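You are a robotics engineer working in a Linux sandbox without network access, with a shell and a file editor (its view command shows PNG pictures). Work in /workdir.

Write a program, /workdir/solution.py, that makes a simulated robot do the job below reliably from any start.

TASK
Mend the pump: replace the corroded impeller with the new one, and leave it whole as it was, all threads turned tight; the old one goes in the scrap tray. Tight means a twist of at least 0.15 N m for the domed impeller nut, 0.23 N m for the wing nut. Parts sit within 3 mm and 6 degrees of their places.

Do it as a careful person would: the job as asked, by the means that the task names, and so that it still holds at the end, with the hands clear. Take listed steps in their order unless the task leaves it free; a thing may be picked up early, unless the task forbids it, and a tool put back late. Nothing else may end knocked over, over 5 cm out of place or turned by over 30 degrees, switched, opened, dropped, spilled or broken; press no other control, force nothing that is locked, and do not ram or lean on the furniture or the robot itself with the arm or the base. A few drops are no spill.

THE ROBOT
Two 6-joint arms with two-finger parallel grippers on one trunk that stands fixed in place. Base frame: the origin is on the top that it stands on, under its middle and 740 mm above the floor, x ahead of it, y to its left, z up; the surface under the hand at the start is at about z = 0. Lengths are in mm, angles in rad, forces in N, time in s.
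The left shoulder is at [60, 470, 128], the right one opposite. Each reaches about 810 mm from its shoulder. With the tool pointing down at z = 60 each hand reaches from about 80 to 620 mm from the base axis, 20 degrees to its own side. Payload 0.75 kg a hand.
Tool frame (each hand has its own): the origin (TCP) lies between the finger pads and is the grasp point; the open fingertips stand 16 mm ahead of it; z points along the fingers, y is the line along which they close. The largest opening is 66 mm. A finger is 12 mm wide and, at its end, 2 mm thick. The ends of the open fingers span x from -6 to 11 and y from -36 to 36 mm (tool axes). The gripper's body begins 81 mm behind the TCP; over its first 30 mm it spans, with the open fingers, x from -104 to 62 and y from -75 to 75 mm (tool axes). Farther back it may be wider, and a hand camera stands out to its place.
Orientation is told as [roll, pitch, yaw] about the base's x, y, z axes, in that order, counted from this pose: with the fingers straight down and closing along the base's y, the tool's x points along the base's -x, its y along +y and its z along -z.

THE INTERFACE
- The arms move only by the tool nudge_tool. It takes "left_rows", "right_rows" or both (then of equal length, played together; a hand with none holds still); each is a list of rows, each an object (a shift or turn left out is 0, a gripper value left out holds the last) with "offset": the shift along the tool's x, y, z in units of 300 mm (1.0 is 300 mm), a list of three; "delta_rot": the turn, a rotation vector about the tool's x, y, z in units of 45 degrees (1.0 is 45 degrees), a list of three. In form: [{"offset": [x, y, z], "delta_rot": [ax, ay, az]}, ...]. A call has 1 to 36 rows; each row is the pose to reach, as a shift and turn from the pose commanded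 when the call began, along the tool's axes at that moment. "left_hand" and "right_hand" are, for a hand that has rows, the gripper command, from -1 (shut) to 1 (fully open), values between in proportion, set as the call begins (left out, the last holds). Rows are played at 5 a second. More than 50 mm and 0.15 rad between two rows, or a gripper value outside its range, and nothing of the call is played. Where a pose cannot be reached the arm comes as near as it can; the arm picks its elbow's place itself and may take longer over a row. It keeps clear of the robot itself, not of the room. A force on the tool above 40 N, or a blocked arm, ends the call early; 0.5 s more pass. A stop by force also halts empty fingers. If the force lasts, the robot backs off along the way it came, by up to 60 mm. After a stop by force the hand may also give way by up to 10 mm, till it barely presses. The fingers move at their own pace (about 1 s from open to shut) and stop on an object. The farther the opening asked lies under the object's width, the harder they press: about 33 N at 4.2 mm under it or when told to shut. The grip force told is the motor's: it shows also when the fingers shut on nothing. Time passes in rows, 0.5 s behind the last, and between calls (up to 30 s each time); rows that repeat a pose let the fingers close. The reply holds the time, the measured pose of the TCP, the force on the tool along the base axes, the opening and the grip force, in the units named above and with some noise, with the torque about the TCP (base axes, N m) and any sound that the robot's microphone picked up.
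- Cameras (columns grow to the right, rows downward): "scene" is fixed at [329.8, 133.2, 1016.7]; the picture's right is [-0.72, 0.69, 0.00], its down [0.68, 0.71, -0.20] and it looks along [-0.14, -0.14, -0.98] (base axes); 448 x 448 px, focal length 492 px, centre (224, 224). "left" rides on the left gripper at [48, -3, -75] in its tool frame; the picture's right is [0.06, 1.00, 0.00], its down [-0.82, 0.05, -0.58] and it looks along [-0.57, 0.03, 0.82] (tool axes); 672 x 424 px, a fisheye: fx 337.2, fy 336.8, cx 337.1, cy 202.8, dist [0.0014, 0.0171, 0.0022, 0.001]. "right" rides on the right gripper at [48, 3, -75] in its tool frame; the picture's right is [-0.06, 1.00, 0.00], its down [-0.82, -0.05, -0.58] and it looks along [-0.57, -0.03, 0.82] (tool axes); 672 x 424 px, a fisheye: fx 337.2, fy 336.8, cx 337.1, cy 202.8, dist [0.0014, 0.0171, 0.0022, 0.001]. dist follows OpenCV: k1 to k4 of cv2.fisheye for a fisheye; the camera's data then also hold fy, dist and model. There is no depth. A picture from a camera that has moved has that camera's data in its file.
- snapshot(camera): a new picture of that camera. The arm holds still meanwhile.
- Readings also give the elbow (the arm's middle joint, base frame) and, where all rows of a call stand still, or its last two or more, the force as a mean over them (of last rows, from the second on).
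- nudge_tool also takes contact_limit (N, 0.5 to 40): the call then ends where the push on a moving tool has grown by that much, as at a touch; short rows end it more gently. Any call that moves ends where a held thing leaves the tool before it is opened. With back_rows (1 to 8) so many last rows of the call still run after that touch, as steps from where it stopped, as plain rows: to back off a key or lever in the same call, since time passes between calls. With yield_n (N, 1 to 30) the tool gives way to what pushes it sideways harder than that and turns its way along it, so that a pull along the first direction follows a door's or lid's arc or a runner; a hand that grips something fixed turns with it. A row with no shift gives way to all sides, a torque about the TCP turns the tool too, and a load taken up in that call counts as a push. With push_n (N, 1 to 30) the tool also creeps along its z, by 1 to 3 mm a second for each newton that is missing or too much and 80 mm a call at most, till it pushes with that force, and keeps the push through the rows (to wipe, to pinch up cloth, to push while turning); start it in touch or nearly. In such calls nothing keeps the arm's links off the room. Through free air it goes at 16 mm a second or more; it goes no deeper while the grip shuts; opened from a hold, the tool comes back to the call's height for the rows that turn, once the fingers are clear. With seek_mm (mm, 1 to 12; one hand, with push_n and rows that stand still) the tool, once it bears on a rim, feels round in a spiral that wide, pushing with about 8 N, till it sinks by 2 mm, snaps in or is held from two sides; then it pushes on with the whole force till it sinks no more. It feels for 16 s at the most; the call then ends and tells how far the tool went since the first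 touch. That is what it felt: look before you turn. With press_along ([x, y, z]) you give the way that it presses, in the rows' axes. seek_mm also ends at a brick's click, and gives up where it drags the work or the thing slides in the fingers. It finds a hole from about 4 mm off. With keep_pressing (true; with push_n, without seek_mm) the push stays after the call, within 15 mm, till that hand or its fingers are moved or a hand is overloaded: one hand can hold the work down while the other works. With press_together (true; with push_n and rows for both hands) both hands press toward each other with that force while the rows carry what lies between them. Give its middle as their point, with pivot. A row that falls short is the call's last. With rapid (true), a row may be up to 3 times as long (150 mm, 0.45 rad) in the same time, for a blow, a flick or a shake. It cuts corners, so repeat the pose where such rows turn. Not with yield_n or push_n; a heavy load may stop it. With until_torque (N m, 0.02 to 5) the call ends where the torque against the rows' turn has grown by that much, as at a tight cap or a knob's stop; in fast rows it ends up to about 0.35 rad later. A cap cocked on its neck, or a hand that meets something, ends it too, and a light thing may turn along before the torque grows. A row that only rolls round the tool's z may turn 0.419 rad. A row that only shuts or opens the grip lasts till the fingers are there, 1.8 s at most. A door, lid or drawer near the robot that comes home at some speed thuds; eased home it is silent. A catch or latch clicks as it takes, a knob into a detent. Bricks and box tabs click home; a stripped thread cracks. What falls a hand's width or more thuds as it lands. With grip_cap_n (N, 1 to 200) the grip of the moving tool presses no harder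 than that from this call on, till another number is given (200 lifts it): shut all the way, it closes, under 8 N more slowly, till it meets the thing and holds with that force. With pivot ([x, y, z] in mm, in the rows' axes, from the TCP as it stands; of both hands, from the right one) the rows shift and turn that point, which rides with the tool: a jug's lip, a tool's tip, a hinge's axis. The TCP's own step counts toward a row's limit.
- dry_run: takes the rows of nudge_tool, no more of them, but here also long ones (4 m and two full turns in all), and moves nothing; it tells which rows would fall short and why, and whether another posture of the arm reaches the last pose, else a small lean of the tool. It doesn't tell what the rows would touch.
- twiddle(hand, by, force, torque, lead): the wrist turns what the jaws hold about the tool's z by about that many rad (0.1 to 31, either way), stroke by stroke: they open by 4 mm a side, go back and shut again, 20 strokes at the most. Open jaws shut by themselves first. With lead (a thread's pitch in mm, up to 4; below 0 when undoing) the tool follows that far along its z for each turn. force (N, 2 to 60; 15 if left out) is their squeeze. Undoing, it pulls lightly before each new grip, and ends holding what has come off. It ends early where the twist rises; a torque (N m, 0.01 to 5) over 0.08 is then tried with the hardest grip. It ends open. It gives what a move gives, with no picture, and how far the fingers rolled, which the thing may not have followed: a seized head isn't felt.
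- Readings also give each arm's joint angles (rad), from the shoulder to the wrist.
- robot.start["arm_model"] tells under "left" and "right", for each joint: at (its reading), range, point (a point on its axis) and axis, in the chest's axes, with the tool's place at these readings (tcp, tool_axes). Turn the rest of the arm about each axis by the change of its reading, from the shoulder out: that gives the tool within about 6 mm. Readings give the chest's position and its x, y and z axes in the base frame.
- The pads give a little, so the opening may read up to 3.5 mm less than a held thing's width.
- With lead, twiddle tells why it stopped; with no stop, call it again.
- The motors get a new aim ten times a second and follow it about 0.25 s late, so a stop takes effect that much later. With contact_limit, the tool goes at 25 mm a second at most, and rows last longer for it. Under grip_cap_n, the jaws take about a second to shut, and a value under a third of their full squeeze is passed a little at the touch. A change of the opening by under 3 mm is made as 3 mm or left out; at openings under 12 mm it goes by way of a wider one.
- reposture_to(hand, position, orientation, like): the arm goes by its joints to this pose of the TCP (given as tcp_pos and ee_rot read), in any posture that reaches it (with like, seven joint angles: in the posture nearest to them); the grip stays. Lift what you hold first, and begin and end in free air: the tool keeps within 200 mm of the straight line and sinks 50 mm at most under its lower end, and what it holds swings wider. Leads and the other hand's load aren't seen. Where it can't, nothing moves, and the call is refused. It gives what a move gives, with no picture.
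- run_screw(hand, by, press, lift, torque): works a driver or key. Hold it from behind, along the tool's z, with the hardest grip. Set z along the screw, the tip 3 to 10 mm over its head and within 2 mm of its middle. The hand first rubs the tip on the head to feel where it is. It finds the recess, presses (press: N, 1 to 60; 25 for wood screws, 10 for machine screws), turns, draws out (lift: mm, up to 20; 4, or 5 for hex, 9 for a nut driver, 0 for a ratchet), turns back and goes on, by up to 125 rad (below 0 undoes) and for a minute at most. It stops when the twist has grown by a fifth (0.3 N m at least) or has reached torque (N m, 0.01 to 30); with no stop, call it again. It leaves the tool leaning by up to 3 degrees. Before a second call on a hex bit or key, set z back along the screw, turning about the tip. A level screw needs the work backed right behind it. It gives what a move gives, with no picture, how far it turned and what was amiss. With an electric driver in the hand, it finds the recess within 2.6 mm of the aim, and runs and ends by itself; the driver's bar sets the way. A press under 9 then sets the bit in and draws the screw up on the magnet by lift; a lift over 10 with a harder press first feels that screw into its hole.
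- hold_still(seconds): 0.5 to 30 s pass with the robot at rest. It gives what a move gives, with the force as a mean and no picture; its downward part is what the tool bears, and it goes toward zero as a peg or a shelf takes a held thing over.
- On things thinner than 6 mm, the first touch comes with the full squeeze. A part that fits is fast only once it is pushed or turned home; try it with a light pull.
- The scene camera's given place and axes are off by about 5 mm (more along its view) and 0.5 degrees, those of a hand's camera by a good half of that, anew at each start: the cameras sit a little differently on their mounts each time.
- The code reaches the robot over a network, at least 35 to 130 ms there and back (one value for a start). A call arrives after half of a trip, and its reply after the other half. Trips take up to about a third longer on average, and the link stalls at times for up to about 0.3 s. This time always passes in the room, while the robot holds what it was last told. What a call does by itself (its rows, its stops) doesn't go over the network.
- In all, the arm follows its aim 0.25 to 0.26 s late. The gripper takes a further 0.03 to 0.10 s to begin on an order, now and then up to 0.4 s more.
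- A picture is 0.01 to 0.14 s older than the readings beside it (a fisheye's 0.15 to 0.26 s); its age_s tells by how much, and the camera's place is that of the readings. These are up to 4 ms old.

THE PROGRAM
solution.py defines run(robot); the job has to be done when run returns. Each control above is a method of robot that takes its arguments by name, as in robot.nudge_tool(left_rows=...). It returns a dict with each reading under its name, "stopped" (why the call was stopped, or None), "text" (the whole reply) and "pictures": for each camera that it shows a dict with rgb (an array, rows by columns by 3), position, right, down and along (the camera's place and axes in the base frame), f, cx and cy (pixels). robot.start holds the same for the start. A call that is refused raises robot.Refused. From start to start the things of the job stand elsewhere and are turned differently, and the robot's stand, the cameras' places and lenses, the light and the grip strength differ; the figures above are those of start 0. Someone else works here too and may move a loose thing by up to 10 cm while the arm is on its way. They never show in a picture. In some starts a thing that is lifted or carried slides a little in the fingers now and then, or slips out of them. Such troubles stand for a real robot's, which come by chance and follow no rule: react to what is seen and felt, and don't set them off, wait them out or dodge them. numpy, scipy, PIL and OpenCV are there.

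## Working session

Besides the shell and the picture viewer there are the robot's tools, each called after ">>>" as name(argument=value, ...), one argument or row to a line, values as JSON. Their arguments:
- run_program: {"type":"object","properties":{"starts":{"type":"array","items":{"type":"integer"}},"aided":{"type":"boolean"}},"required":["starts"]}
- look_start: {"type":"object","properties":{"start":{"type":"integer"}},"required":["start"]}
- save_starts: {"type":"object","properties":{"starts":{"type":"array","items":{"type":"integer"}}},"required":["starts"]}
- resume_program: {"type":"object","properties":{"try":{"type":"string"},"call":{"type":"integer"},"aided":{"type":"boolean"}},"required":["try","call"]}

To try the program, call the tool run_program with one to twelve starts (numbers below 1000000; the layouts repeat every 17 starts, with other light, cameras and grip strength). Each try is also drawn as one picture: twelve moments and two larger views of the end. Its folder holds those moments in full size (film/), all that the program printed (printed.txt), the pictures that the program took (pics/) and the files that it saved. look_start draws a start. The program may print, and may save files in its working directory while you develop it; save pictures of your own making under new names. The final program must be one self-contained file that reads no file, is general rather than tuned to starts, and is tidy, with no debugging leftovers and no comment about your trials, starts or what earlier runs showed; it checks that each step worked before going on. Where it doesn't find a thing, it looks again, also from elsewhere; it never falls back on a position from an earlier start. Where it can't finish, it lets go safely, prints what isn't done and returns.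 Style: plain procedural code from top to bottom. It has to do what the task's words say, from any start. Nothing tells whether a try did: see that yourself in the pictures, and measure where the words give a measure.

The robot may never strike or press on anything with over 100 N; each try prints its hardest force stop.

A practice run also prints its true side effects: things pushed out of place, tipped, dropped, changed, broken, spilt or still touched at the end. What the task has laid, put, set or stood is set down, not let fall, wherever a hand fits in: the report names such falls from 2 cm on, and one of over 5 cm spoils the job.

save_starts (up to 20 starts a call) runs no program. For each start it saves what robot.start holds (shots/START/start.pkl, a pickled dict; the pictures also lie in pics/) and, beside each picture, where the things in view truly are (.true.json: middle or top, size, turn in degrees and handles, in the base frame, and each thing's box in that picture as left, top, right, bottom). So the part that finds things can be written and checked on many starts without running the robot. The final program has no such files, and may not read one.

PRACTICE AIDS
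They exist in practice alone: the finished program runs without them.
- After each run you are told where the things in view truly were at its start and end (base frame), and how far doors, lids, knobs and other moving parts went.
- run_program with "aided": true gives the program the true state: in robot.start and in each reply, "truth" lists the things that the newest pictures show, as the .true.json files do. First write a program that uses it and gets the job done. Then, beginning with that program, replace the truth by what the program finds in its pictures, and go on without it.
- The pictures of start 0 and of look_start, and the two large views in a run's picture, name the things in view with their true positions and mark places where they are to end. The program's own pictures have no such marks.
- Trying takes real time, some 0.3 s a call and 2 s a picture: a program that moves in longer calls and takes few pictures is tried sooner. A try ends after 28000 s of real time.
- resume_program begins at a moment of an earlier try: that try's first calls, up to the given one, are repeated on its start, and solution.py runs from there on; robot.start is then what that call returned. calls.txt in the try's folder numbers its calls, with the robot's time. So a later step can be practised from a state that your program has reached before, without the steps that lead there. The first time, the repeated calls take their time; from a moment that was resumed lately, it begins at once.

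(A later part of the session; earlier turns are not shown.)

```bash
cd /workdir/dev && sed -n 1,330p core.py
```

```text
"""Mend the pump: swap the corroded impeller for the new one and close the pump again."""
from types import SimpleNamespace

import cv2
import numpy as np
from numpy.linalg import inv, norm
from scipy.spatial import ConvexHull, cKDTree
from scipy.spatial.transform import Rotation

PI = np.pi
HANDS = ('left', 'right')
DOWN = np.diag([-1.0, 1.0, -1.0])
O = (0, 0)
JOINTS = [0, 1, 3, 4, 5, 6]
FRICTION = np.array([4.2, 8.0, 8.0, 3.0, 2.5, 4.0]) * 1e-3
S = SimpleNamespace()


class Failed(Exception):
    """A step that could not be done."""


class Mishap(Exception):
    """Something went wrong that another try may mend."""


# ---------------------------------------------------------------- poses

def rot(v):
    return cv2.Rodrigues(np.array(v, float))[0]


def rotvec(R):
    return Rotation.from_matrix(R).as_rotvec()


def frame(p=(0, 0, 0), R=np.eye(3)):
    T = np.eye(4)
    T[:3, :3], T[:3, 3] = R, p
    return T


def upright(p, yaw=0.0):
    return frame(p, rot([0, 0, yaw]))


def downward(p, yaw=0.0):
    return frame(p, rot([0, 0, yaw]) @ DOWN)


def apply(T, P):
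    return np.asarray(P, float) @ T[:3, :3].T + T[:3, 3]


def squared(M):
    u, _, v = np.linalg.svd(M)
    return u @ v


def twist(x, c=np.zeros(3)):
    """Shift x[:3] and turn x[3:] about the point c."""
    R = rot(x[3:])
    return frame(c - R @ c + x[:3], R)


def untwist(T, c=np.zeros(3)):
    return np.r_[apply(T, c) - c, rotvec(T[:3, :3])]


def gap(T, goal):
    """The shift and turn from T to the goal, in the base's axes."""
    return np.r_[goal[:3, 3] - T[:3, 3], rotvec(goal[:3, :3] @ T[:3, :3].T)]


def wrap(a, period=2 * PI):
    return (a + period / 2) % period - period / 2


def heading(T):
    """Yaw of a frame, upright or downward, taken from its y axis."""
    return np.arctan2(-T[0, 1], T[1, 1])


def lean(T):
    return np.arccos(np.clip(T[2, 2], -1, 1))


def raised(T, dz):
    return frame([0, 0, dz]) @ T


def backed(T, d):
    return T @ frame([0, 0, -d])


def at_height(T, z):
    return raised(T, z - T[2, 3])


def swung(T, yaw):
    """The pose turned about the vertical through its origin."""
    return frame(T[:3, 3], rot([0, 0, yaw]) @ T[:3, :3])


# ---------------------------------------------------------------- shapes
# An outline is an array of points with their tangents; a solid is a set of bounding planes.

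def arc(c, r, z, n, a0=0.0, a1=2 * PI):
    a = a0 + (a1 - a0) * (np.arange(n) + 0.5) / n
    return np.c_[c[0] + r * np.cos(a), c[1] + r * np.sin(a), np.full(n, z), -np.sin(a), np.cos(a), np.zeros(n)]


def line(a, b, n):
    a, b = np.array(a, float), np.array(b, float)
    return np.c_[a + np.outer((np.arange(n) + 0.5) / n, b - a), np.tile((b - a) / norm(b - a), (n, 1))]


def chain(points, n):
    return np.vstack([line(a, b, n) for a, b in zip(points, points[1:])])


def loop(xy, z, n):
    return np.vstack([line([*xy[i - 1], z], [*xy[i], z], n) for i in range(len(xy))])


def corners(x0, x1, y0, y1):
    return np.array([[x0, y0], [x1, y0], [x1, y1], [x0, y1]], float)


def lozenge(z, big=43.2, small=11.2):
    b = np.arccos((big - small) / STUD)
    c, s = np.cos(b), np.sin(b)
    half = np.vstack([arc((STUD, 0), small, z, 10, -b, b), line([STUD + small * c, small * s, z], [big * c, big * s, z], 20),
                      arc((0, 0), big, z, 22, b, PI - b), line([-big * c, big * s, z], [-STUD - small * c, small * s, z], 20)])
    return np.vstack([half, half * [-1, -1, 1, -1, -1, 1]])


def solid(P, grow=-0.5):
    planes = np.unique(np.round(ConvexHull(np.array(P, float)).equations, 4), axis=0)
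    planes[:, 3] -= grow
    return planes


def prism(xy, z0, z1, grow=-0.5):
    return solid([[p[0], p[1], z] for p in xy for z in (z0, z1)], grow)


def drum(c, r, z0, z1, grow=-0.5):
    return prism(arc(c, r, 0, 20), z0, z1, grow)


def moved_edges(T, M):
    return np.c_[apply(T, M[:, :3]), M[:, 3:] @ T[:3, :3].T]


def repeated(M, n):
    """An outline n times round the z axis."""
    return np.vstack([moved_edges(upright([0, 0, 0], 2 * PI * k / n), M) for k in range(n)])


def moved_solids(T, solids):
    back = inv(T)
    return [planes @ back for planes in solids]


def hidden(P, eye, solids):
    """Which of the points P a solid hides from the eye."""
    out = np.zeros(len(P), bool)
    for planes in solids:
        a, b = P @ planes[:, :3].T + planes[:, 3], eye @ planes[:, :3].T + planes[:, 3]
        t = a / np.where(a == b, 1e-9, a - b)
        enter = np.where((a > 0) & (b <= 0), t, 0).max(1)
        leave = np.where((a <= 0) & (b > 0), t, 1).min(1)
        out |= (enter < leave) & ~((a > 0) & (b > 0)).any(1)
    return out


def shape(edges, solids=(), posts=(), middle=(0, 0, 0)):
    """A thing's edges, what of it blocks the view, and its round posts (x, y, radius, foot, top)."""
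    return SimpleNamespace(edges=np.vstack(edges), solids=list(solids), posts=list(posts), middle=np.array(middle, float))


def joined(*placed):
    """Several shapes, each with its pose, as one."""
    return shape([moved_edges(T, s.edges) for s, T in placed],
                 [p for s, T in placed for p in moved_solids(T, s.solids)],
                 [(*apply(T, [x, y, 0])[:2], r, z0 + T[2, 3], z1 + T[2, 3]) for s, T in placed for x, y, r, z0, z1 in s.posts],
                 apply(placed[0][1], placed[0][0].middle))


def finger_edges(width):
    out = []
    for s in (-1, 1):
        y = s * width / 2
        out += [line([8.3, y, 16.3], [-1.25, y, 16.3], 14)[1:-1], line([-1.25, y, 16.3], [-19.67, y + s * 5.12, -35], 30),
                line([8.5, y + s * 2.03, 16.3], [15.77, y + s * 17.99, -20], 24)]
    return shape(out)


def finger_solids(width, grow=1.0):
    front = [(8.5, 0, 16.3), (-1.3, 0, 16.3), (8.5, 2, 16.3), (-1.3, 2, 16.3), (-24, 6, -47), (-24, 29, -47), (21, 29, -47), (21, 6, -47)]
    root = [(x, d, z) for x, z in ((-24, -47), (21, -47), (30, -55), (30, -81), (-24, -81)) for d in (6, 33)]
    return [solid([(x, s * (width / 2 + d), z) for x, d, z in part], grow) for s in (-1, 1) for part in (front, root)]


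# ---------------------------------------------------------------- pictures

def project(pic, P):
    """Pixels of points given in the camera's axes."""
    P = np.atleast_2d(P)
    if pic.dist is None:
        return P[:, :2] / np.maximum(P[:, 2:], 1e-3) * pic.f + pic.centre
    r = np.hypot(P[:, 0], P[:, 1]) + 1e-9
    a = np.arctan2(r, P[:, 2])
    return P[:, :2] * (a * np.polyval(pic.dist, a * a) / r)[:, None] * pic.f + pic.centre


def sight(pic, uv):
    """Unit rays of pixels, in the camera's axes."""
    m = (np.atleast_2d(uv) - pic.centre) / pic.f
    if pic.dist is None:
        return np.c_[m, np.ones(len(m))] / np.sqrt(1 + (m * m).sum(1))[:, None]
    a = r = norm(m, axis=1) + 1e-9
    for _ in range(8):
        a = r / np.polyval(pic.dist, a * a)
    return np.c_[m * (np.sin(a) / r)[:, None], np.cos(a)]


def on_level(pic, uv, z):
    """Where the rays of pixels meet the height z."""
    d = sight(pic, uv) @ pic.pose[:3, :3].T
    return pic.pose[:3, 3] + d * ((z - pic.pose[2, 3]) / np.minimum(d[:, 2], -1e-3))[:, None]


def in_picture(pic, uv, margin=3):
    return ((uv > margin) & (uv < np.array(pic.rgb.shape[1::-1]) - 1 - margin)).all(1)


def picture(raw, hand=None):
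    pic = SimpleNamespace(rgb=np.asarray(raw['rgb']), hand=hand, centre=np.array([raw['cx'], raw['cy']]),
                          blocks=[], grain=None, tints=None)
    pic.f = np.array([raw['f'], raw.get('fy', raw['f'])])
    pic.dist = np.r_[np.array(raw['dist'])[::-1], 1.0] if 'dist' in raw else None
    pic.pose = pic.told = frame(raw['position'], squared(np.array([raw['right'], raw['down'], raw['along']]).T))
    pic.tones = cv2.GaussianBlur(16 * np.sqrt(pic.rgb.astype(np.float32) + 4), (0, 0), 0.7)
    if hand:
        pic.q, pic.width = S.arms[hand].q, S.now[hand + '_width']
        place_camera(pic)
    return pic


def place_camera(pic):
    """Give a hand's picture its camera pose by the present calibration."""
    pic.pose = camera_pose(pic, S.x)
    pic.mount = mount(pic.hand, S.x)
    pic.tool = pic.pose @ inv(pic.mount)
    pic.blocks = moved_solids(inv(pic.mount), finger_solids(pic.width))


def snapshot(camera):
    raw = S.robot.snapshot(camera=camera)['pictures'][camera]
    return picture(raw, camera if camera in HANDS else None)


def outline(eye, thing):
    """A thing's edges, with the flanks of its round posts as the eye sees them."""
    parts = [thing.edges]
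    for x, y, r, z0, z1 in thing.posts:
        d = eye[:2] - [x, y]
        if norm(d) > 1.3 * r:
            for a in np.arctan2(d[1], d[0]) + np.array([-1, 1]) * np.arccos(r / norm(d)):
                p = [x + r * np.cos(a), y + r * np.sin(a)]
                parts.append(line([*p, z0], [*p, z1], 8))
    return np.vstack(parts)


def in_view(pic, T, thing):
    """The outline of a thing at T (in the camera's axes) that this picture can show."""
    eye = inv(T)[:3, 3]
    M = outline(eye, thing)
    uv, _, stretch = drawn(pic, T, M)
    M = M[in_picture(pic, uv) & (stretch * norm(M[:, :3] - eye, axis=1) > 0.25 * pic.f[0])]
    return M[~hidden(M[:, :3], eye, thing.solids + moved_solids(inv(T), pic.blocks))]


def drawn(pic, T, M):
    """Pixels, normals and pixels per millimetre of an outline."""
    P = apply(T, M[:, :3])
    uv = project(pic, P)
    t = (project(pic, P + 0.1 * M[:, 3:] @ T[:3, :3].T) - uv) * 10
    stretch = norm(t, axis=1) + 1e-9
    return uv, np.c_[-t[:, 1], t[:, 0]] / stretch[:, None], stretch


def nearest_edges(pic, uv, n, sigma):
    """Distance along each normal to the likeliest edge, and a weight for it."""
    reach = int(2.5 * sigma + 2)
    s = np.arange(-reach, reach + 0.1, 0.5)
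    cut = 0
    for side in (-1.5, 0, 1.5):
        q = (uv[:, None] + s[None, :, None] * n[:, None] + side * (n[:, ::-1] * [1, -1])[:, None]).astype(np.float32)
        cut = cut + cv2.remap(pic.tones, q[..., 0], q[..., 1], cv2.INTER_LINEAR, borderMode=cv2.BORDER_REPLICATE) / 3
    s, m = s[2:-2], norm(cut[:, 4:] - cut[:, :-4], axis=2) / 2
    mid = m[:, 1:-1]
    merit = np.where((mid >= m[:, :-2]) & (mid > m[:, 2:]) & (mid > 2.5), np.sqrt(mid) * np.exp(-0.5 * (s[1:-1] / sigma) ** 2), 0)
    i, j = np.arange(len(uv)), merit.argmax(1) + 1
    a, b, c = m[i, j - 1], m[i, j], m[i, j + 1]
    weight = np.where(merit.max(1) > 0, np.minimum(b / 12, 1), 0)
    return np.where(weight > 0, s[j] + 0.25 * (a - c) / np.minimum(a - 2 * b + c, -1e-6), 0), weight


def refine(pic, T, thing, spread, sigmas=(3, 2, 1.5, 1, 1, 1), about=None):
    """Fit the pose T (in the camera's axes) of a thing to the picture's edges; spread is its doubt about the pose `about`."""
    c = thing.middle
    prior = inv(np.diag(np.square(spread)) if np.ndim(spread) == 1 else spread)
    back = inv(T if about is None else about)
    steps = np.diag([1e-2] * 3 + [1e-4] * 3)
    for sigma in sigmas:
        M = in_view(pic, T, thing)
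        if len(M) < 12:
            return SimpleNamespace(T=T, score=0.0, count=0, merit=0.0)
        uv, n, _ = drawn(pic, T, M)
        off, weight = nearest_edges(pic, uv, n, sigma)
        J = np.array([((project(pic, apply(T @ twist(e, c), M[:, :3])) - uv) * n).sum(1) / e.sum() for e in steps]).T
        x0, x = untwist(back @ T, c), np.zeros(6)
        for _ in range(5):
            w = 0.5 * weight / (1 + ((off - J @ x) / (0.5 * sigma)) ** 2) / sigma ** 2
            info = J.T @ (J * w[:, None])
            x = np.linalg.solve(info + prior, J.T @ (w * off) - prior @ x0)
        T = T @ twist(x, c)
```

```bash
cd /workdir/dev && sed -n 330,700p core.py
```

```text
        T = T @ twist(x, c)
    score = np.mean(np.sqrt(weight) * np.exp(-0.5 * ((off - J @ x) / 0.7) ** 2))
    return SimpleNamespace(T=T, score=score, count=len(M), merit=(score - 0.25) * len(M), info=info, edges=M)


def best_shifts(pic, T, thing, reach, keep=1):
    """Slide a thing's outline over the picture: the best matches, each as (merit, pose)."""
    if pic.grain is None:
        gx, gy = (cv2.Sobel(pic.tones, cv2.CV_32F, *d) / 8 for d in ((1, 0), (0, 1)))
        a, b, c = (gx * gx).sum(2), (gx * gy).sum(2), (gy * gy).sum(2)
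        pic.grain = cv2.GaussianBlur(np.dstack([a - c, 2 * b]) / (a + c + 30)[..., None], (0, 0), 1.2)
    M = in_view(pic, T, thing)
    if len(M) < 12:
        return []
    uv, n, _ = drawn(pic, T, M[::1 + len(M) // 200])
    grain = cv2.copyMakeBorder(pic.grain, reach, reach, reach, reach, cv2.BORDER_CONSTANT)
    size = 2 * reach + 1
    merit = np.zeros((size, size), np.float32)
    for (u, v), (a, b) in zip(np.round(uv).astype(int), n):
        merit += grain[v:v + size, u:u + size] @ np.float32([a * a - b * b, 2 * a * b]) / len(uv)
    out, middle = [], apply(T, thing.middle)
    for _ in range(keep):
        v, u = np.unravel_index(merit.argmax(), merit.shape)
        ray = sight(pic, project(pic, middle) + [u - reach, v - reach])[0]
        out.append((merit[v, u] * np.sqrt(len(M)), frame(ray * norm(middle) - middle) @ T))
        merit[max(v - 4, 0):v + 5, max(u - 4, 0):u + 5] = -1
    return out


def search(pic, guesses, thing, reach, spread, tries=4):
    """The best fit of a thing near any of the guessed poses (in the camera's axes)."""
    found = sorted((m for T in guesses for m in best_shifts(pic, T, thing, reach, 2)), key=lambda m: -m[0])
    fits = [refine(pic, T, thing, spread, (4, 3, 2, 1.5, 1, 1, 1)) for _, T in found[:tries]]
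    return max(fits, key=lambda f: f.merit, default=SimpleNamespace(T=guesses[0], score=0.0, count=0, merit=0.0))


# ---------------------------------------------------------------- the arms
# S.x holds, for each arm, six joint offsets, two sags and six errors of the camera's mount; then the pump's x, y and yaw.

def forward(hand, q):
    """The tool's pose at these joint angles, and its Jacobian."""
    arm = S.arms[hand]
    T, axes = S.chest, []
    for axis, point, turn in zip(arm.axes, arm.points, q - arm.at):
        axes.append((T[:3, :3] @ axis, apply(T, point)))
        T = T @ twist(np.r_[0, 0, 0, axis * turn], point)
    T = T @ arm.tool
    a, p = np.array(axes).transpose(1, 0, 2)
    return T, np.hstack([np.cross(a, T[:3, 3] - p), a]).T


def read_joints(hand):
    """Joint angles from the pose reading, which is finer than the joints' own."""
    goal = read_pose(hand)
    q = np.array(S.now[hand + '_joint angles'])[JOINTS]
    weights = np.array([1, 1, 1, 100, 100, 100])
    for _ in range(3):
        T, J = forward(hand, q)
        J = J * weights[:, None]
        q = q + np.linalg.solve(J.T @ J + 100 * np.eye(6), J.T @ (gap(T, goal) * weights))
    return q


def read_pose(hand):
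    return frame(S.now[hand + '_tcp_pos'], Rotation.from_euler('xyz', S.now[hand + '_ee_rot']).as_matrix() @ DOWN)


def true_pose(hand, q, x):
    """The tool's pose and Jacobian at these readings, with the joints' offsets and sag."""
    own = x[14 * HANDS.index(hand):]
    q = q + own[:6]
    lever = forward(hand, q)[1][2, 1:3] / 400
    return forward(hand, q + np.r_[0, own[6:8] * lever, 0, 0, 0])


def mount(hand, x):
    return twist(x[14 * HANDS.index(hand) + 8:][:6], S.arms[hand].mount[:3, 3]) @ S.arms[hand].mount


def camera_pose(pic, x):
    read = pic.told @ inv(S.arms[pic.hand].mount)
    return true_pose(pic.hand, pic.q, x)[0] @ inv(forward(pic.hand, pic.q)[0]) @ read @ mount(pic.hand, x)


def tool(hand):
    return true_pose(hand, S.arms[hand].q, S.x)[0]


def pump_pose(x=None):
    x = S.x if x is None else x
    return upright([x[28], x[29], 0], x[30])


def foresee(expect, c):
    """How the pose expect(x) changes with the calibration, as twists about c."""
    T = expect(S.x)
    back = inv(T)
    steps = np.diag(np.where(np.diag(S.P) > 0.1, 1e-2, 1e-4))
    return T, np.array([untwist(back @ expect(S.x + e), c) / e.sum() for e in steps]).T


def learn(expect, fit, c, slack):
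    """Take a fitted pose into the calibration (an iterated Kalman step)."""
    noise = inv(fit.info + np.diag([1e-3] * 3 + [1.0] * 3)) + np.diag(np.square(slack))
    before = S.x
    for _ in range(2):
        T, H = foresee(expect, c)
        gain = S.P @ H.T @ inv(H @ S.P @ H.T + noise)
        S.x = before + gain @ (untwist(inv(T) @ fit.T, c) + H @ (S.x - before))
    S.P = S.P - gain @ H @ S.P


def solve_arm(hand, goal, q):
    """The readings at which the tool truly stands at the goal, going on from q; None if out of reach."""
    for _ in range(25):
        T, J = true_pose(hand, q, S.x)
        miss = gap(T, goal)
        if norm(miss[:3]) < 0.02 and norm(miss[3:]) < 1e-4:
            limits = S.arms[hand].limits
            return q if ((q > limits[:, 0] + 0.04) & (q < limits[:, 1] - 0.04)).all() and q[2] > 0.2 else None
        step = np.linalg.lstsq(J, miss, rcond=None)[0]
        q = q + step * min(1, 0.4 / np.abs(step).max())
    return None


def call(control, **arguments):
    reply = getattr(S.robot, control)(**arguments)
    S.now.update(reply)
    for hand in HANDS:
        S.arms[hand].q = read_joints(hand)
    return reply


def as_row(T):
    return {'offset': (T[:3, 3] / 300).tolist(), 'delta_rot': (rotvec(T[:3, :3]) / (PI / 4)).tolist()}


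def nudge(hand, rows, opening=None, **options):
    if opening is not None:
        options[hand + '_hand'] = float(np.clip(opening / 33 - 1, -1, 1))
    reply = call('nudge_tool', **{hand + '_rows': rows}, **options)
    stopped = reply['stopped'] or next((key for key in reply if 'out of reach' in key), None)
    if stopped:
        lose_aim(hand)
    part = load(hand)
    if part and reply[hand + '_width'] < 6:
        part.T, part.hand, part.lost = where(part), None, True
        raise Mishap(f'the {part.name} slipped out of the fingers')
    if stopped:
        raise Mishap(stopped)
    return reply


def send(hand, aims, **options):
    """Command these joint angles in turn, with rows put in where a step would be too long."""
    arm = S.arms[hand]
    steps = [arm.aim]
    for aim in aims:
        step = gap(forward(hand, steps[-1])[0], forward(hand, aim)[0])
        steps += list(np.linspace(steps[-1], aim, int(max(norm(step[:3]) / 45, norm(step[3:]) / 0.14)) + 2)[1:])
    for i in range(1, len(steps), 36):
        back = inv(forward(hand, arm.aim)[0])
        reply = nudge(hand, [as_row(back @ forward(hand, aim)[0]) for aim in steps[i:i + 36]], **options)
        arm.aim = steps[i:i + 36][-1]
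    return reply


def play(hand, path, free=True, **options):
    """Lead the joints through a path, each commanded ahead by its droop and friction, and learn these from where they end."""
    arm = S.arms[hand]
    start, last, aims, side = arm.q, arm.q, [arm.aim], np.zeros(6)
    for point in path:
        going = np.abs(point - last) > 0.0007
        side, last = np.where(going, np.sign(point - last), side), np.where(going, point, last)
        aims.append(np.where(going, point + arm.lead[:, 0] + side * arm.lead[:, 1], aims[-1]))
    reply = send(hand, aims[1:], **options)
    if free and norm(forward(hand, arm.q)[1][:3] @ (arm.aim - arm.q - arm.lead[:, 0])) > 25:
        if norm(reply[hand + '_wrist_force']) < 10:
            lose_aim(hand)
        raise Mishap(f'the {hand} hand does not get where it is sent')
    arm.doubt[:, 0, 0] += 3e-4 ** 2 + (0.008 * np.abs(arm.q - start)[:5].max()) ** 2
    for j in np.flatnonzero(side) if free else []:
        H = np.array([1, side[j]])
        gain = arm.doubt[j] @ H / (H @ arm.doubt[j] @ H + 1.3e-3 ** 2)
        arm.lead[j] += gain * (arm.aim[j] - arm.q[j] - H @ arm.lead[j])
        arm.doubt[j] -= np.outer(gain, H @ arm.doubt[j])
    arm.lead[:, 1] = np.clip(arm.lead[:, 1], 0.3 * FRICTION, 1.8 * FRICTION)
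    return reply


def relax(hand, rows=1, **options):
    """Command the pose that the hand has, so that it presses on nothing."""
    arm = S.arms[hand]
    return send(hand, [arm.q + arm.lead[:, 0]] * rows, **options)


def lose_aim(hand):
    """After a stop the commanded pose is known only roughly."""
    arm = S.arms[hand]
    arm.aim = arm.q + arm.lead[:, 0]
    arm.doubt[:, 0, 0] += 0.01 ** 2


def route(hand, goal, step, start=None, q=None):
    """Joint angles along the straight way to the goal, rolling whichever way the wrist allows; None if there is none."""
    start = tool(hand) if start is None else start
    q = S.arms[hand].q if q is None else q
    D = start[:3, :3].T @ goal[:3, :3]
    roll = np.arctan2(D[1, 0] - D[0, 1], D[0, 0] + D[1, 1])
    tip = rotvec(D @ rot([0, 0, -roll]))
    shift = goal[:3, 3] - start[:3, 3]
    for roll in (roll, roll - np.copysign(2 * PI, roll)):
        n = int(max(norm(shift) / step, np.hypot(norm(tip), roll) / 0.11)) + 1
        path = [q]
        for s in np.arange(1, n + 1) / n:
            between = frame(start[:3, 3] + s * shift, start[:3, :3] @ rot(s * tip) @ rot([0, 0, s * roll]))
            path.append(solve_arm(hand, between, path[-1]))
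            if path[-1] is None:
                break
        else:
            return path[1:]
    return None


def move(hand, goal, step=30.0, **options):
    """Go straight to the goal."""
    path = route(hand, goal, step)
    if path is None:
        raise Mishap(f'the {hand} arm cannot reach {goal[:3, 3].round()}')
    return play(hand, path + path[-1:] * (2 if len(path) > 1 else 1), **options)


def trim(hand, goal, deep, point=(0, 0, 15)):
    """Correct until a point of the tool is over its goal, and within `deep` of its height. The fine part falls to few joints, as each one sticks."""
    arm = S.arms[hand]
    for slack in (0, 0, 0.1, 0.2, 0.4, 0.6, 0.8):
        T, J = true_pose(hand, arm.q, S.x)
        miss, low = apply(goal, point) - apply(T, point), deep + 1.5 * slack
        if norm(miss[:2]) > 3.5 or abs(miss[2]) > 5 or norm(gap(T, goal)[3:]) > 0.03:
            move(hand, goal, 8)
        elif norm(miss[:2]) > 0.6 + slack or abs(miss[2]) > low:
            joints = [3, 4, 1][:2 + int(abs(miss[2]) > low)]
            swing = (J[:3] + np.cross(J[3:].T, T[:3, :3] @ point).T)[:len(joints), joints]
            step = np.zeros(6)
            step[joints] = np.linalg.solve(swing.T @ swing + 100 * np.eye(len(joints)), swing.T @ miss[:len(joints)])
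            play(hand, [arm.q + 0.8 * step] * 2)
        else:
            return


def spin(hand):
    """Which way the last joint turns when the tool rolls forward."""
    T, J = forward(hand, S.arms[hand].q)
    return np.sign(J[3:, 5] @ T[:3, 2])


def roll(hand, angle, pitch=0.0, step=0.39, wait=0, **options):
    """Roll the tool about its z, following a thread of this pitch; a positive angle screws in."""
    arm = S.arms[hand]
    n = int(abs(angle) / step) + 1
    lead = pitch / (2 * PI)
    rows = [{'offset': [0, 0, a * lead / 300], 'delta_rot': [0, 0, a * 4 / PI]} for a in np.arange(1, n + 1) * angle / n]
    reply = nudge(hand, [{}] * wait + rows, **options)
    goal = forward(hand, arm.aim)[0] @ upright([0, 0, angle * lead], angle)
    arm.aim = arm.aim + [0, 0, 0, 0, 0, spin(hand) * angle]
    for _ in range(2):
        T, J = forward(hand, arm.aim)
        arm.aim = arm.aim + np.linalg.solve(J, gap(T, goal))
    return reply


def wake(robot):
    S.robot, S.now, S.arms = robot, dict(robot.start), {}
    S.chest = frame(np.round(S.now['chest position']), squared(np.array(S.now['chest axes']).T))
    for hand in HANDS:
        model = S.now['arm_model'][hand]
        axes, points, at, limits = (np.array(model[k], float)[JOINTS] for k in ('axis', 'point', 'at', 'range'))
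        S.arms[hand] = SimpleNamespace(axes=axes / norm(axes, axis=1)[:, None], points=points, at=at, limits=limits,
                                       q=at, aim=at, lead=np.c_[np.zeros(6), FRICTION],
                                       doubt=np.array([np.diag([0.01, 0.3 * f]) ** 2 for f in FRICTION]),
                                       tool=frame(model['tcp'], squared(np.array(model['tool_axes']).T)),
                                       mount=inv(read_pose(hand)) @ picture(S.now['pictures'][hand]).told)
        S.arms[hand].q = S.arms[hand].aim = read_joints(hand)
    S.x, S.dice = np.zeros(31), np.random.default_rng(0)
    S.P = np.diag(np.square(2 * [0.015, 0.015, 0.02, 0.05, 0.05, 0.06, 0.01, 0.01, 2.5, 2.5, 2.5, 0.005, 0.005, 0.005] + [30, 30, 0.2]))


def calibrate_mount(pic):
    """Find how the camera sits on the hand from the outline of the open fingers."""
    fingers = finger_edges(pic.width)
    pic.blocks = []
    fit = search(pic, [frame([0, 0, dz]) @ inv(pic.mount) for dz in (-4, 0, 4)], fingers, 22, [3, 3, 3, 0.006, 0.006, 0.006])
    if fit.score > 0.6:
        learn(lambda x: inv(mount(pic.hand, x)), fit, fingers.middle, [0.1, 0.1, 0.1, 0.002, 0.002, 0.002])
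    return fit.score > 0.6


# ---------------------------------------------------------------- the parts
# The pump's frame: origin on the bench under the shaft, x along the studs, y toward the outlet.

STUD = 58.0
BOLTS = [(a * 55, b * 50.2) for a in (-1, 1) for b in (-1, 1)]
MOTOR = shape([loop(corners(-66.5, 66.5, -61.7, 61.7), z, 24) for z in (0, 6)] + [lozenge(85)[::2]]
              + [loop(arc(c, 6.8, 0, 6, -PI / 6, 11 * PI / 6)[:, :2], 12.2, 2) for c in BOLTS],
              [prism(corners(-66.5, 66.5, -61.7, 61.7), -5, 6, -0.3), drum(O, 44, 6, 85), prism(lozenge(0)[::4], 85, 96),
               prism(corners(-19, 19, -61, -40), 28, 72)], middle=(0, 0, 125))
CASING = shape([lozenge(28.7), arc(O, 17.6, 56.5, 50), arc(O, 13.9, 56.5, 44), loop(corners(-3.1, 3.1, -43.6, -30), 29.8, 4)],
               [prism(lozenge(0)[::4], 0, 6), prism(lozenge(0)[::4], 25.5, 28.7), drum(O, 42, 0, 28.7), drum(O, 17.6, 28, 56.5),
                prism(corners(-10, 10, 40, 66), 5, 25), drum((STUD, 0), 9, 0, 31), drum((-STUD, 0), 9, 0, 31)],
               [(0, 0, 17.6, 31, 55)], (0, 0, 40))
WING_HUB = shape([arc(O, 8.4, 10.0, 24)], [drum(O, 8.5, 0, 10), prism(corners(-17, 17, -2, 2), 4, 22)], middle=(0, 0, 10))
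STUDS = [(STUD, 0), (-STUD, 0)]
FLANGE = shape([lozenge(96, 41.6, 10.8), arc(O, 41.3, 96, 80), arc(O, 35.45, 97.6, 80)] + [arc(c, 2.9, 138.1, 12) for c in STUDS],
               [drum(c, 4, 96, 137.3, -0.3) for c in STUDS], [(*c, 4, 98, 137) for c in STUDS])
SHAFT = shape([arc(O, 13.6, 107.2, 30), arc(O, 6.1, 125.7, 20), arc(O, 2.9, 137.5, 12)],
              [drum(O, 6.1, 96, 125.7, -0.3), drum(O, 4, 96, 136.7, -0.3)], [(0, 0, 6.1, 108, 124.7), (0, 0, 4, 127.7, 136.5)])
EAR = [(5.8, 10.0), (12.3, 21.9), (16.8, 20.7), (16.7, 12.3), (10.9, 4.2)]
WING_NUT = shape([arc(O, r, z, n) for r, n in ((8.3, 40), (4.2, 24)) for z in (0, 10)]
                 + [repeated(chain([(x, y, z) for x, z in EAR], 7), 2) for y in (-1.65, 1.65)]
                 + [repeated(line((x, -1.65, z), (x, 1.65, z), 3), 2) for x, z in EAR[1:4]],
                 [drum(O, 8.3, 0, 10, -0.3)] + [solid([(s * x, y, z) for x, z in EAR for y in (-1.65, 1.65)], -0.3) for s in (-1, 1)],
                 [(0, 0, 8.3, 0, 10)], (0, 0, 10))
DOMED_NUT = shape([arc(O, 10.0, 0, 40), arc(O, 4.2, 0, 44), arc(O, 10.1, 12.8, 40), arc(O, 8.6, 16.6, 40), arc(O, 8, 19, 4)],
                  [drum(O, 10.1, 0, 12.8, -0.3), drum(O, 8.6, 12, 16.6, -0.3)], [(0, 0, 10.1, 0, 12.8)], (0, 0, 10))
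VANE = np.array([(12.0, 0.25, 10.3), (16.55, 4.35, 10.3), (19.45, 11.85, 10.3), (18.05, 19.6, 10.3)])
KEYWAY = chain([(6, 3, 20.3), (8.4, 3, 20.3), (8.4, -3, 20.3), (6, -3, 20.3)], 4)
BORE = np.vstack([KEYWAY, arc(O, 6.7, 20.3, 24, 0.46, 2 * PI - 0.46)])
IMPELLER = shape([arc(O, 27.55, 3, 70), arc(O, 27.55, 0, 70), arc(O, 11.2, 20.3, 44), BORE, BORE * [1, 1, 0, 1, 1, 1]]
                 + [repeated(chain(VANE, 4) + s * np.pad(np.cross(chain(VANE, 4)[:, 3:], [0, 0, 1.2]), ((0, 0), (0, 3))), 6) for s in (-1, 1)],
                 [drum(O, 11.2, 0, 20.3, -0.3), drum(O, 27.55, 0, 3, -0.3)], [(0, 0, 11.2, 10, 20)], (0, 0, 10))
```

```bash
cd /workdir/dev && sed -n 1,380p main.py
```

```text
KEYED_BORE = shape([KEYWAY, BORE], middle=(0, 0, 20))
TRAY = shape([loop(corners(-75, 75, -65, 65), z, 18) for z in (0, 32)] + [loop(corners(-72, 72, -62, 62), z, 18) for z in (4, 32)],
             [prism(corners(*c), 0, 32) for c in ((-75, 75, -65, -62), (-75, 75, 62, 65), (-75, -72, -65, 65), (72, 75, -65, 65))]
             + [prism(corners(-75, 75, -65, 65), -3, 4)], middle=(0, 0, 16))
MARK = np.array([(x, y, 29.8) for x in (-1, 0, 1) for y in (-40, -37, -34)])
PITCH = 1.25
THREAD = 12 * PI
STUD_TOP = 138.0
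PAD = 13.5


def bulk(*posts):
    """Points on the flanks and tops of upright posts (x, y, radius, height), to keep clear of."""
    rings = []
    for x, y, r, top in posts:
        rings += [((x, y), r, z) for z in np.linspace(0, top, int(top / 15) + 2)] + [((x, y), s, top) for s in np.arange(r, 0, -12)]
    return np.vstack([arc(c, r, z, int(r / 1.6) + 4)[:, :3] for c, r, z in rings])


def grid(x0, x1, y0, y1, step=10):
    x, y = np.mgrid[x0:x1:step, y0:y1:step]
    return np.dstack([x, y, 0 * x]).astype(float)


MOTOR_BULK = np.vstack([bulk((0, 0, 46, 97), (0, -48, 21, 73), *[(*c, 7, 12) for c in BOLTS]), lozenge(96)[::3, :3], lozenge(85)[::3, :3],
                        grid(-66, 67, -61, 62, 11).reshape(-1, 3) + [0, 0, 6]]
                       + [line((x, 0, 96), (x, 0, STUD_TOP + 3), 8)[:, :3] for x in (-STUD - 4, 0, STUD + 4)])


def grasp(pinch, ahead=0.0, yaw=0.0, tilt=0.0, deep=0.0):
    """The tool's pose in the frame of a part that it pinches so high above its foot, so far ahead along the tool's x and so much deeper than its pads."""
    return frame([0, 0, pinch], rot([0, 0, yaw]) @ DOWN @ rot([0, tilt, 0])) @ frame([-ahead, 0, deep - PAD])


def holds(pinch, ahead, width, yaws, tilts, cost=0.0, deep=0.0):
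    return [SimpleNamespace(T=grasp(pinch, ahead, yaw, tilt, deep), width=width, leeway=2.5, cost=cost + abs(tilt)) for yaw in yaws for tilt in tilts]


def list_things():
    """What is known of each thing: `rests` are the ways it can lie, `tips` the leans from which it rocks upright,
    `period` is the turn after which it looks alike and `faint` the least score of a good fit."""
    def thing(name, seat=None, mounted=True, rests=(frame(),), tips=(0.2,), faint=0.45, **kind):
        return SimpleNamespace(name=name, seat=seat, mounted=mounted, rests=rests, tips=tips, faint=faint,
                               T=None, hand=None, held=None, lost=False, left=0.0, turn=0.0, **kind)
    any_way, along, across, rolls = np.arange(24) * PI / 12, (0, PI), (-PI / 2, PI / 2), (0, -0.2, 0.2, -0.38, 0.38)
    slight, steep, all_round = (0, -0.2, 0.2, -0.36, 0.36), (-0.5, 0.5, -0.65, 0.65, -0.76, 0.76, -0.89), np.arange(-21, 21) * 0.15
    wing = dict(shape=WING_NUT, colour='brass', area=330, bulk=bulk((0, 0, 17, 22)), room=42, period=PI, threaded=True, pinch=5.5, width=15.7, opening=42,
                holds=holds(5.5, 0, 15.7, along, [0]) + holds(7, 3, 15.7, along, all_round, 3)
                + holds(16, 3, 33, np.add.outer(across, rolls).ravel(), all_round, 5, 2.6) + holds(15, 3, 33, across, all_round, 7, -1),
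                rests=[frame(R=rot([a, 0, 0]) @ rot([0, 0, b])) for a, b in [(0, 0)] + [(PI / 2, b) for b in rolls] + [(2.1, 0), (PI, 0)]], tips=(0.15, 0.3, 0.45))
    impeller = dict(shape=IMPELLER, area=2200, bulk=bulk((0, 0, 28, 10), (0, 0, 11, 20)), room=48, period=PI / 3, threaded=False, pinch=17.0, opening=42,
                    holds=holds(17, 3, 22.3, any_way, slight + steep) + holds(5, 3, 55, any_way[::2], PI + np.array(slight + steep), 3),
                    rests=[frame(), frame(R=DOWN)])
    S.wings = [thing('wing nut', (x, 0, 127), **wing) for x, _ in STUDS]
    S.casing = thing('casing', (0, 0, 96), shape=CASING, colour='blue', area=8000, room=82, period=PI, threaded=False,
                     bulk=bulk((0, 0, 44, 29), (0, 0, 18, 57), (0, 55, 12, 25), *[(*c, 12, 31) for c in STUDS]), pinch=37.5, opening=55,
                     holds=holds(37.5, 2.5, 35.3, across, slight[:3]) + holds(37.5, 2.5, 35.3, along, slight[:3], 0.5) + holds(44, 3, 35.3, any_way[::2], slight + steep, 3))
    S.dome = thing('domed nut', (0, 0, 127), shape=DOMED_NUT, colour='steel', area=380, bulk=bulk((0, 0, 10, 19)), room=42, period=0.1,
                   threaded=True, pinch=6.3, width=18.6, opening=35, faint=0.38, tips=(0.15, 0.3, 0.45),
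                   holds=holds(6.3, 0, 18.6, any_way, [0]) + holds(7.5, 3, 18.6, any_way[::2], all_round, 3, 1.0),
                   rests=[frame(R=rot([a, 0, 0])) for a in (0, PI / 2, PI)])
    S.old = thing('corroded impeller', (0, 0, 107), colour='green', faint=0.33, **impeller)
    S.new = thing('new impeller', (0, 0, 107), False, colour='brass', faint=0.4, tips=(0.3, 0.7, 1.0, 1.15, 1.27), **impeller)
    S.tray = thing('scrap tray', None, False, shape=TRAY, colour='red', area=17000, room=110, period=PI,
                   bulk=np.vstack([TRAY.edges[:, :3], bulk((0, 0, 50, 4))]))
    S.things = [*S.wings, S.casing, S.dome, S.old, S.new, S.tray]
    S.clutter, S.wood, S.main = np.zeros((0, 3)), {}, None


def load(hand):
    return next((part for part in S.things if part.hand == hand), None)


def seat(part, above=0.0):
    return pump_pose() @ frame(np.add(part.seat, [0, 0, above]))


def where(part):
    """A thing's pose: in a hand, on the pump (a nut has `left` radians to go to its seat) or where it was last seen."""
    if part.hand:
        return tool(part.hand) @ part.held
    return swung(seat(part, np.clip(part.left, 0, THREAD) * PITCH / (2 * PI)), part.turn) if part.mounted else part.T


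def pump_shape():
    """The pump as it now stands."""
    pieces = [(MOTOR, frame())]
    if S.casing.mounted:
        pieces += [(CASING, frame(S.casing.seat))] + [(WING_HUB, inv(pump_pose()) @ where(nut)) for nut in S.wings if nut.mounted]
    else:
        pieces += [(FLANGE, frame())] + [(SHAFT, frame())] * (not S.old.mounted and not S.new.mounted)
    return joined(*pieces)


# ---------------------------------------------------------------- seeing

def look_up(pic, image, P):
    """The image's values where the picture shows the points P, and which of them it shows."""
    C = apply(inv(pic.pose), P)
    uv = project(pic, C)
    shown = in_picture(pic, uv) & (C[:, 2] > 0) & ~hidden(C, np.zeros(3), pic.blocks)
    u, v = np.where(shown[:, None], uv, 0).round().astype(int).T
    return image[v, u], shown


def tints(pic):
    """Red over green, green over blue, and brightness, as logarithms."""
    if pic.tints is None:
        red, green, blue = cv2.split(np.log(cv2.GaussianBlur(pic.rgb.astype(np.float32), (0, 0), 1.2) + 6))
        pic.tints = np.dstack([red - green, green - blue, green])
    return pic.tints


def learn_wood(pics):
    """The bench's tint in each camera, from which all colours are counted."""
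    for camera in {pic.hand for pic in pics}:
        samples = [look_up(pic, tints(pic), grid(40, 280, -380, 380).reshape(-1, 3)) for pic in pics if pic.hand == camera]
        S.wood[camera] = np.median(np.vstack([values[shown] for values, shown in samples]), 0)


def coloured(pic, colour):
    red, yellow, light = cv2.split(tints(pic) - S.wood[pic.hand])
    masks = {'blue': red + yellow < -0.6, 'red': (red > 0.1) & (red - yellow > 0.3), 'brass': (yellow > 0.22) & (red < 0.35) | (pic.rgb[..., 0] > 250),
             'green': (red < -0.16) & (yellow > -0.2), 'grey': (red + yellow < -0.14) & (red + yellow > -0.6)}
    masks['steel'] = masks['grey'] & (light > -0.55)
    return (masks[colour] if colour in masks else ~np.any([*masks.values(), light < -1.4], 0)).astype(np.uint8)


def blobs(pic, colour, area, z):
    """Where patches of this colour and of about this area lie, if they are at the height z."""
    mask = coloured(pic, colour)
    v, u = np.mgrid[0:mask.shape[0]:4, 0:mask.shape[1]:4]
    ground = apply(inv(pic.pose), on_level(pic, np.c_[u.ravel(), v.ravel()] + 1.5, 0))
    mask = mask * cv2.resize(np.uint8(~hidden(ground, np.zeros(3), pic.blocks).reshape(u.shape)), mask.shape[::-1], interpolation=cv2.INTER_NEAREST)
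    _, _, stats, middles = cv2.connectedComponentsWithStats(cv2.morphologyEx(mask, cv2.MORPH_CLOSE, np.ones((3, 3))))
    P = on_level(pic, middles, z)
    size = stats[:, 4] * (norm(P - pic.pose[:3, 3], axis=1) / pic.f[0]) ** 2 / area
    return P[(size > 0.3) & (size < 2.2) & (stats[:, 4] > 40) & (np.abs(P[:, 0] - 150) < 400) & (np.abs(P[:, 1]) < 560)]


def fit_near(pic, thing, poses, reach, spread, tries=4):
    """The best fit of a shape near any of these poses, with its own pose in the base frame."""
    fit = search(pic, [inv(pic.pose) @ T for T in poses], thing, reach, spread, tries)
    fit.pose = pic.pose @ fit.T
    return fit


def middle(thing):
    return apply(where(thing), thing.shape.middle)


def settled(T, thing):
    """The pose T, tipped about the thing's middle into the way that it lies on a flat top, unless it leans on something."""
    if thing is S.dome and abs(T[2, 2]) < 0.98:
        T = T @ upright([0, 0, 0], np.arctan2(-T[2, 0], T[2, 1]))
    ups = [a * rest[2, :3] for rest in thing.rests for a in ([1, 1, 1], [-1, -1, 1])]
    tip = np.cross(max(ups, key=lambda up: up @ T[2, :3]), T[2, :3])
    return T @ twist(np.r_[0, 0, 0, tip], thing.shape.middle) if norm(tip) < 0.12 or in_the_open(thing, T) else T


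def in_the_open(thing, T):
    """Whether a thing at T has nothing near it to lean on."""
    return not S.main or cKDTree(obstacles(thing)[:, :2]).query(apply(T, thing.bulk)[:, :2])[0].min() > 8


def lying_at(thing, p, step):
    """All ways in which a thing can lie with its middle at the point p."""
    poses = [swung(rest, a) for rest in thing.rests for a in np.arange(0, thing.period if abs(rest[2, 2]) > 0.9 else 2 * PI, step)]
    return [frame(p - apply(T, thing.shape.middle)) @ T for T in poses]


def see_pump(pic, hints=()):
    """Fit the pump in a hand's picture and learn from it how that arm and the pump stand to each other."""
    own, blocks = 14 * HANDS.index(pic.hand), pic.blocks
    S.P[own:own + 8, own:own + 8] += 6e-4 ** 2 * np.eye(8)
    thing, slack = pump_shape(), np.array([0.5, 0.5, 0.4, 0.003, 0.003, 0.003])
    expect = lambda x: inv(camera_pose(pic, x)) @ pump_pose(x)
    T, H = foresee(expect, thing.middle)
    spread = H @ S.P @ H.T + np.diag(np.square(2 * slack))
    doubt = np.sqrt(np.diag(spread))
    reach = int(np.clip(3 * doubt[:3].max() * pic.f[0] / norm(apply(T, thing.middle)), 12, 70))
    draws = S.dice.multivariate_normal(np.zeros(6), spread, int(np.clip(2000 * doubt[3:].max() - 20, 0, 90)))
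    fit = search(pic, [T, *hints] + [T @ twist(x, thing.middle) for x in draws], thing, reach, spread, 2 + len(draws) // 10)
    miss = untwist(inv(T) @ fit.T, thing.middle)
    if fit.score < 0.45 + 0.001 * len(draws) or fit.count < 60 or miss @ np.linalg.solve(spread, miss) > 40:
        return False
    learn(expect, fit, thing.middle, slack)
    place_camera(pic)
    pic.blocks = blocks
    return True


def marked_side(pics, T):
    """The casing's pose T or its half turn, whichever has the yellow mark in the right place."""
    yellow = []
    poses = T, T @ upright([0, 0, 0], PI)
    for pose in poses:
        samples = [look_up(pic, tints(pic)[..., 1], apply(pose, MARK)) for pic in pics]
        yellow.append(max([values[shown].mean() for values, shown in samples if shown.any()], default=-0.1))
    return poses[np.argmax(yellow)]


def keyed_side(pic, T):
    """Of the six poses in which the impeller's vanes look alike, the one that puts the keyway where the picture has it."""
    poses = [T @ upright([0, 0, 0], k * PI / 3) for k in range(6)]
    scores = [refine(pic, inv(pic.pose) @ pose, KEYED_BORE, [0.2] * 3 + [0.005] * 3, (1, 1)).score for pose in poses]
    return poses[np.argmax(scores)] if max(scores) > scores[0] + 0.1 else T


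def fit_pump_at(pic, p):
    """The best fit of the pump near the point p, with the camera's own place and tilt still in doubt."""
    thing, spread = pump_shape(), [15, 15, 15, 0.1, 0.1, 0.1]
    fit = fit_near(pic, thing, [upright([*p[:2], 0], a) for a in np.arange(0, PI, 0.2)], 30, spread)
    for size in (1, 0.6, 0.4):
        draws = S.dice.normal(0, size, (40, 6)) * [0, 0, 18, 0.07, 0.07, 0.05]
        poses = [fit.pose @ upright([0, 0, 0], k * PI) @ twist(x, thing.middle) for k, x in enumerate(draws)]
        fit = max(fit, fit_near(pic, thing, poses, 16, spread, 5), key=lambda f: f.merit)
    return fit


def find_pump(pics):
    """Find the pump in the hands' pictures; whether both hands have seen it."""
    fits = sorted(((fit_pump_at(pic, p), pic) for pic in pics for p in blobs(pic, 'blue', 10000, 105)), key=lambda f: -f[0].merit)
    if not fits or fits[0][0].score < 0.48:
        return False
    S.x[28:31] = *apply(fits[0][0].pose, [0, 0, 110])[:2], heading(fits[0][0].pose)
    seen = [pic for fit, pic in fits if see_pump(pic, [fit.T @ upright([0, 0, 0], PI * round((heading(fit.pose) - S.x[30]) / PI))])]
    for pic in pics:
        place_camera(pic)
    S.x[30] = heading(marked_side(seen, seat(S.casing)))
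    return {pic.hand for pic in seen} == set(HANDS)


def shows(pic, colour, P):
    """The share of the points P that have this colour, of those that the picture shows; and those that have not."""
    has, shown = look_up(pic, coloured(pic, colour), P)
    return (has[shown].sum() + 1) / (shown.sum() + 1), P[shown & (has == 0)]


def contrast(pic, thing, T):
    """How much more of the thing's colour the picture has inside its outline at T than in a ring round it."""
    centre = apply(T, thing.shape.middle)
    spokes = apply(T, thing.shape.edges[::3, :3]) - centre
    ring = arc(O, 1.25 * norm(spokes, axis=1).max(), 0, 30)[:, :3] @ np.linalg.svd([centre - pic.pose[:3, 3]])[2][::-1]
    return shows(pic, thing.colour, centre + 0.7 * spokes)[0] - shows(pic, thing.colour, centre + ring)[0]


def without_others(pic, thing):
    """The picture with the other known things of this colour blocked out."""
    view = SimpleNamespace(**vars(pic))
    for other in S.things:
        if other is not thing and other.colour == thing.colour and not other.lost and not other.hand and where(other) is not None:
            fit = fit_near(pic, other.shape, [where(other)], 15, [4, 4, 3, 0.02, 0.02, 0.1], 1)
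            T, margin = (fit.T, 1.0) if fit.score > other.faint and fit.count > 90 else (inv(pic.pose) @ where(other), 4.0)
            view.blocks = view.blocks + [solid(apply(T, other.shape.edges[::3, :3]), margin)]
    return view


def fit_loose(pic, thing, poses, reach, shift, any_lean):
    """Fit a loose thing near these poses, leaving out what the pump hides; with `any_lean`, however it may lean on its neighbours."""
    view = SimpleNamespace(**vars(pic))
    if norm(poses[0][:2, 3] - pump_pose()[:2, 3]) > 12:
        view.blocks = pic.blocks + moved_solids(inv(pic.pose) @ pump_pose(), pump_shape().solids)
    fit = fit_near(view, thing.shape, poses, reach, [shift, shift, 3, 0.025, 0.025, 0.1], 3 + 2 * len(thing.rests))
    for size in (0.25, 0.5, 0.25, 0.12) if any_lean and not in_the_open(thing, fit.pose) else ():
        draws = S.dice.normal(0, 1, (max(80, len(poses)), 6)) * [2, 2, 4, size, size, size]
        poses = [poses[k % len(poses)] @ twist(x, thing.shape.middle) for k, x in enumerate(draws)]
        other = fit_near(view, thing.shape, poses, reach, [5, 5, 5, 0.2, 0.2, 0.2], 10)
        fit = other if other.merit > fit.merit + 2 else fit
        poses = [fit.pose]
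    fit.score += min(0.3 * (contrast(view, thing, fit.pose) - 0.6), 0.08)
    fit.merit = (fit.score - 0.25) * fit.count
    return fit


def find(thing, pics, ruled_out=(), near=None, within=np.inf):
    """Find a thing on the bench or on top of the pump by its colour and outline, so far at most from the point `near`."""
    barred = cKDTree(np.vstack([S.clutter[S.clutter[:, 2] > 90], S.robot_bulk[S.robot_bulk[:, 2] < 40]])[:, :2])
    best, most = None, -np.inf
    for pic in pics:
        pic = without_others(pic, thing)
        for top in (0,) if thing.T is None else (0, 100, 112, 126):
            for p in blobs(pic, thing.colour, thing.area, top + thing.shape.middle[2]):
                away = 0 if near is None else norm(p[:2] - near[:2])
                off_axis = norm(p[:2] - pump_pose()[:2, 3])
                possible = off_axis < 70 if top else off_axis > thing.room and barred.query(p[:2])[0] > 9
                if possible and away < within and sum(norm(p - q) < 20 for q in ruled_out) < 2:
                    fit = fit_loose(pic, thing, lying_at(thing, p, 0.22), int(0.3 * thing.room), 8, False)
                    if fit.score > thing.faint - 0.08 and fit.count > 40 and fit.merit - 0.05 * away > most:
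                        best, most = fit, fit.merit - 0.05 * away
    if best:
        thing.T = settled(best.pose, thing)
    return best is not None


def see_loose(pic, thing, wide=False):
    """Fit a thing near where it is thought to lie; with `wide`, whichever way it lies."""
    pic = without_others(pic, thing)
    fit = fit_loose(pic, thing, [thing.T], 24, 4, False)
    if wide:
        other = fit_loose(pic, thing, lying_at(thing, middle(thing), 0.18), 40, 4, True)
        fit = other if other.merit > fit.merit + 5 or fit.score < thing.faint else fit
    if fit.score < thing.faint or fit.count < 50:
        return False
    thing.T = settled(keyed_side(pic, fit.pose) if thing is S.new else fit.pose, thing)
    if wide and thing is S.casing:
        thing.T = marked_side([pic], thing.T)
    return True


def look(hand):
    """A picture from a hand, which also shows anew how its load sits in the fingers."""
    pic, part = snapshot(hand), load(hand)
    if part:
        slides = [twist(np.array([0, 0, dz, 0, a, 0]), np.array([3, 0, PAD])) for dz in (0, 4) for a in (-0.3, -0.12, 0, 0.12, 0.3)]
        fits = [fit_near(pic, part.shape, [pic.tool @ part.held], 12, [2, 2, 2, 0.02, 0.02, 0.06], 2),
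                fit_near(pic, part.shape, [pic.tool @ slide @ part.held for slide in slides], 30, [4, 4, 4, 0.1, 0.1, 0.1], 5)]
        for fit in sorted(fits, key=lambda f: -f.merit - 8 * (f is fits[0])):
            held = inv(pic.tool) @ fit.pose
            if fit.score > part.faint and abs(held[1, 2]) < 0.1 and abs(apply(held, [0, 0, part.pinch])[1]) < 2.5:
                part.held = inv(pic.tool) @ keyed_side(pic, fit.pose) if part is S.new else held
                break
        pic.blocks += moved_solids(inv(pic.mount) @ part.held, part.shape.solids)
    return pic


# ---------------------------------------------------------------- room to move

def shoulder(hand):
    return apply(S.chest, S.arms[hand].points[1])


def bearing(hand, p):
    d = p[:2] - shoulder(hand)[:2]
    return np.arctan2(d[1], d[0])


def posture(hand, T):
    """How much of the arm's length a pose of the tool takes, and how far it bends the wrist."""
    arm = S.arms[hand]
    upper, fore = norm(arm.points[2] - arm.points[1]), norm(arm.points[4] - arm.points[2])
    d = apply(T @ inv(arm.tool), arm.points[4]) - shoulder(hand)
    slope = np.arcsin(d[2] / norm(d)) - np.arccos(np.clip((fore ** 2 + d @ d - upper ** 2) / (2 * fore * norm(d)), -1, 1))
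    return norm(d) / (upper + fore), np.arccos(np.r_[d[:2] / norm(d[:2]) * np.cos(slope), np.sin(slope)] @ T[:3, 2])


def robot_bulk():
    """The trunk's foot and leaning mast, and the feet of the arms."""
    mast = [arc((-15 - 0.322 * (z - 137), 0), 22, z, 12)[:, :3] for z in range(137, 480, 15)]
    feet = [(*shoulder(hand)[:2], r, top) for hand in HANDS for r, top in ((105, 30), (60, 170))]
    return np.vstack([bulk((0, 0, 45, 110), (-5, 0, 30, 140), *feet), *mast])


def map_bench(pics):
    """Note what else stands on the bench: where no picture shows it bare. The wider a thing's foot, the taller it is taken to be."""
    cells = grid(-300, 560, -520, 521)
    taken = np.ones(cells.shape[:2], bool)
    for pic in pics:
        bare, shown = look_up(pic, cv2.erode(coloured(pic, 'bare'), np.ones((5, 5))), cells.reshape(-1, 3))
        taken &= ~(shown & (bare > 0)).reshape(taken.shape)
    S.clutter = np.zeros((0, 3))
    taken &= cKDTree(obstacles()[:, :2]).query(cells[..., :2])[0] > 22
    taken = cv2.morphologyEx(cv2.morphologyEx(np.uint8(taken), cv2.MORPH_OPEN, np.ones((3, 3))), cv2.MORPH_CLOSE, np.ones((7, 7)))
    cells[..., 2] = np.minimum(15 + 19 * cv2.distanceTransform(taken, cv2.DIST_L2, 3), 270)
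    S.clutter = cells[taken > 0]


def obstacles(*leave_out, pump=True):
    placed = [apply(where(thing), thing.bulk) for thing in S.things
              if thing not in leave_out and not thing.hand and not thing.lost and (pump or not thing.mounted)]
    return np.vstack([S.robot_bulk, S.clutter, *placed] + ([apply(pump_pose(), MOTOR_BULK)] if pump else []))


def hand_boxes(opening, between):
    """The hand as boxes (x, y either way and z, each from and to); the fingers leave a gap of `between`."""
    side, inner = opening / 2, max(between / 2, 0)
    return np.array([[-4.5, 10.3, inner, side + 6, 8, 16.3], [-8.5, 12.5, inner, side + 10.5, -3, 8], [-17, 18, inner, side + 20, -28, -3],
                     [-24, 21, 0, side + 31, -78, -28], [-30, 32, 0, 76, -100, -78],
                     [-118, -30, 0, 28, -140, -88], [32, 64, 0, 10, -100, -70], [-35, 35, 0, 35, -230, -100]])
```

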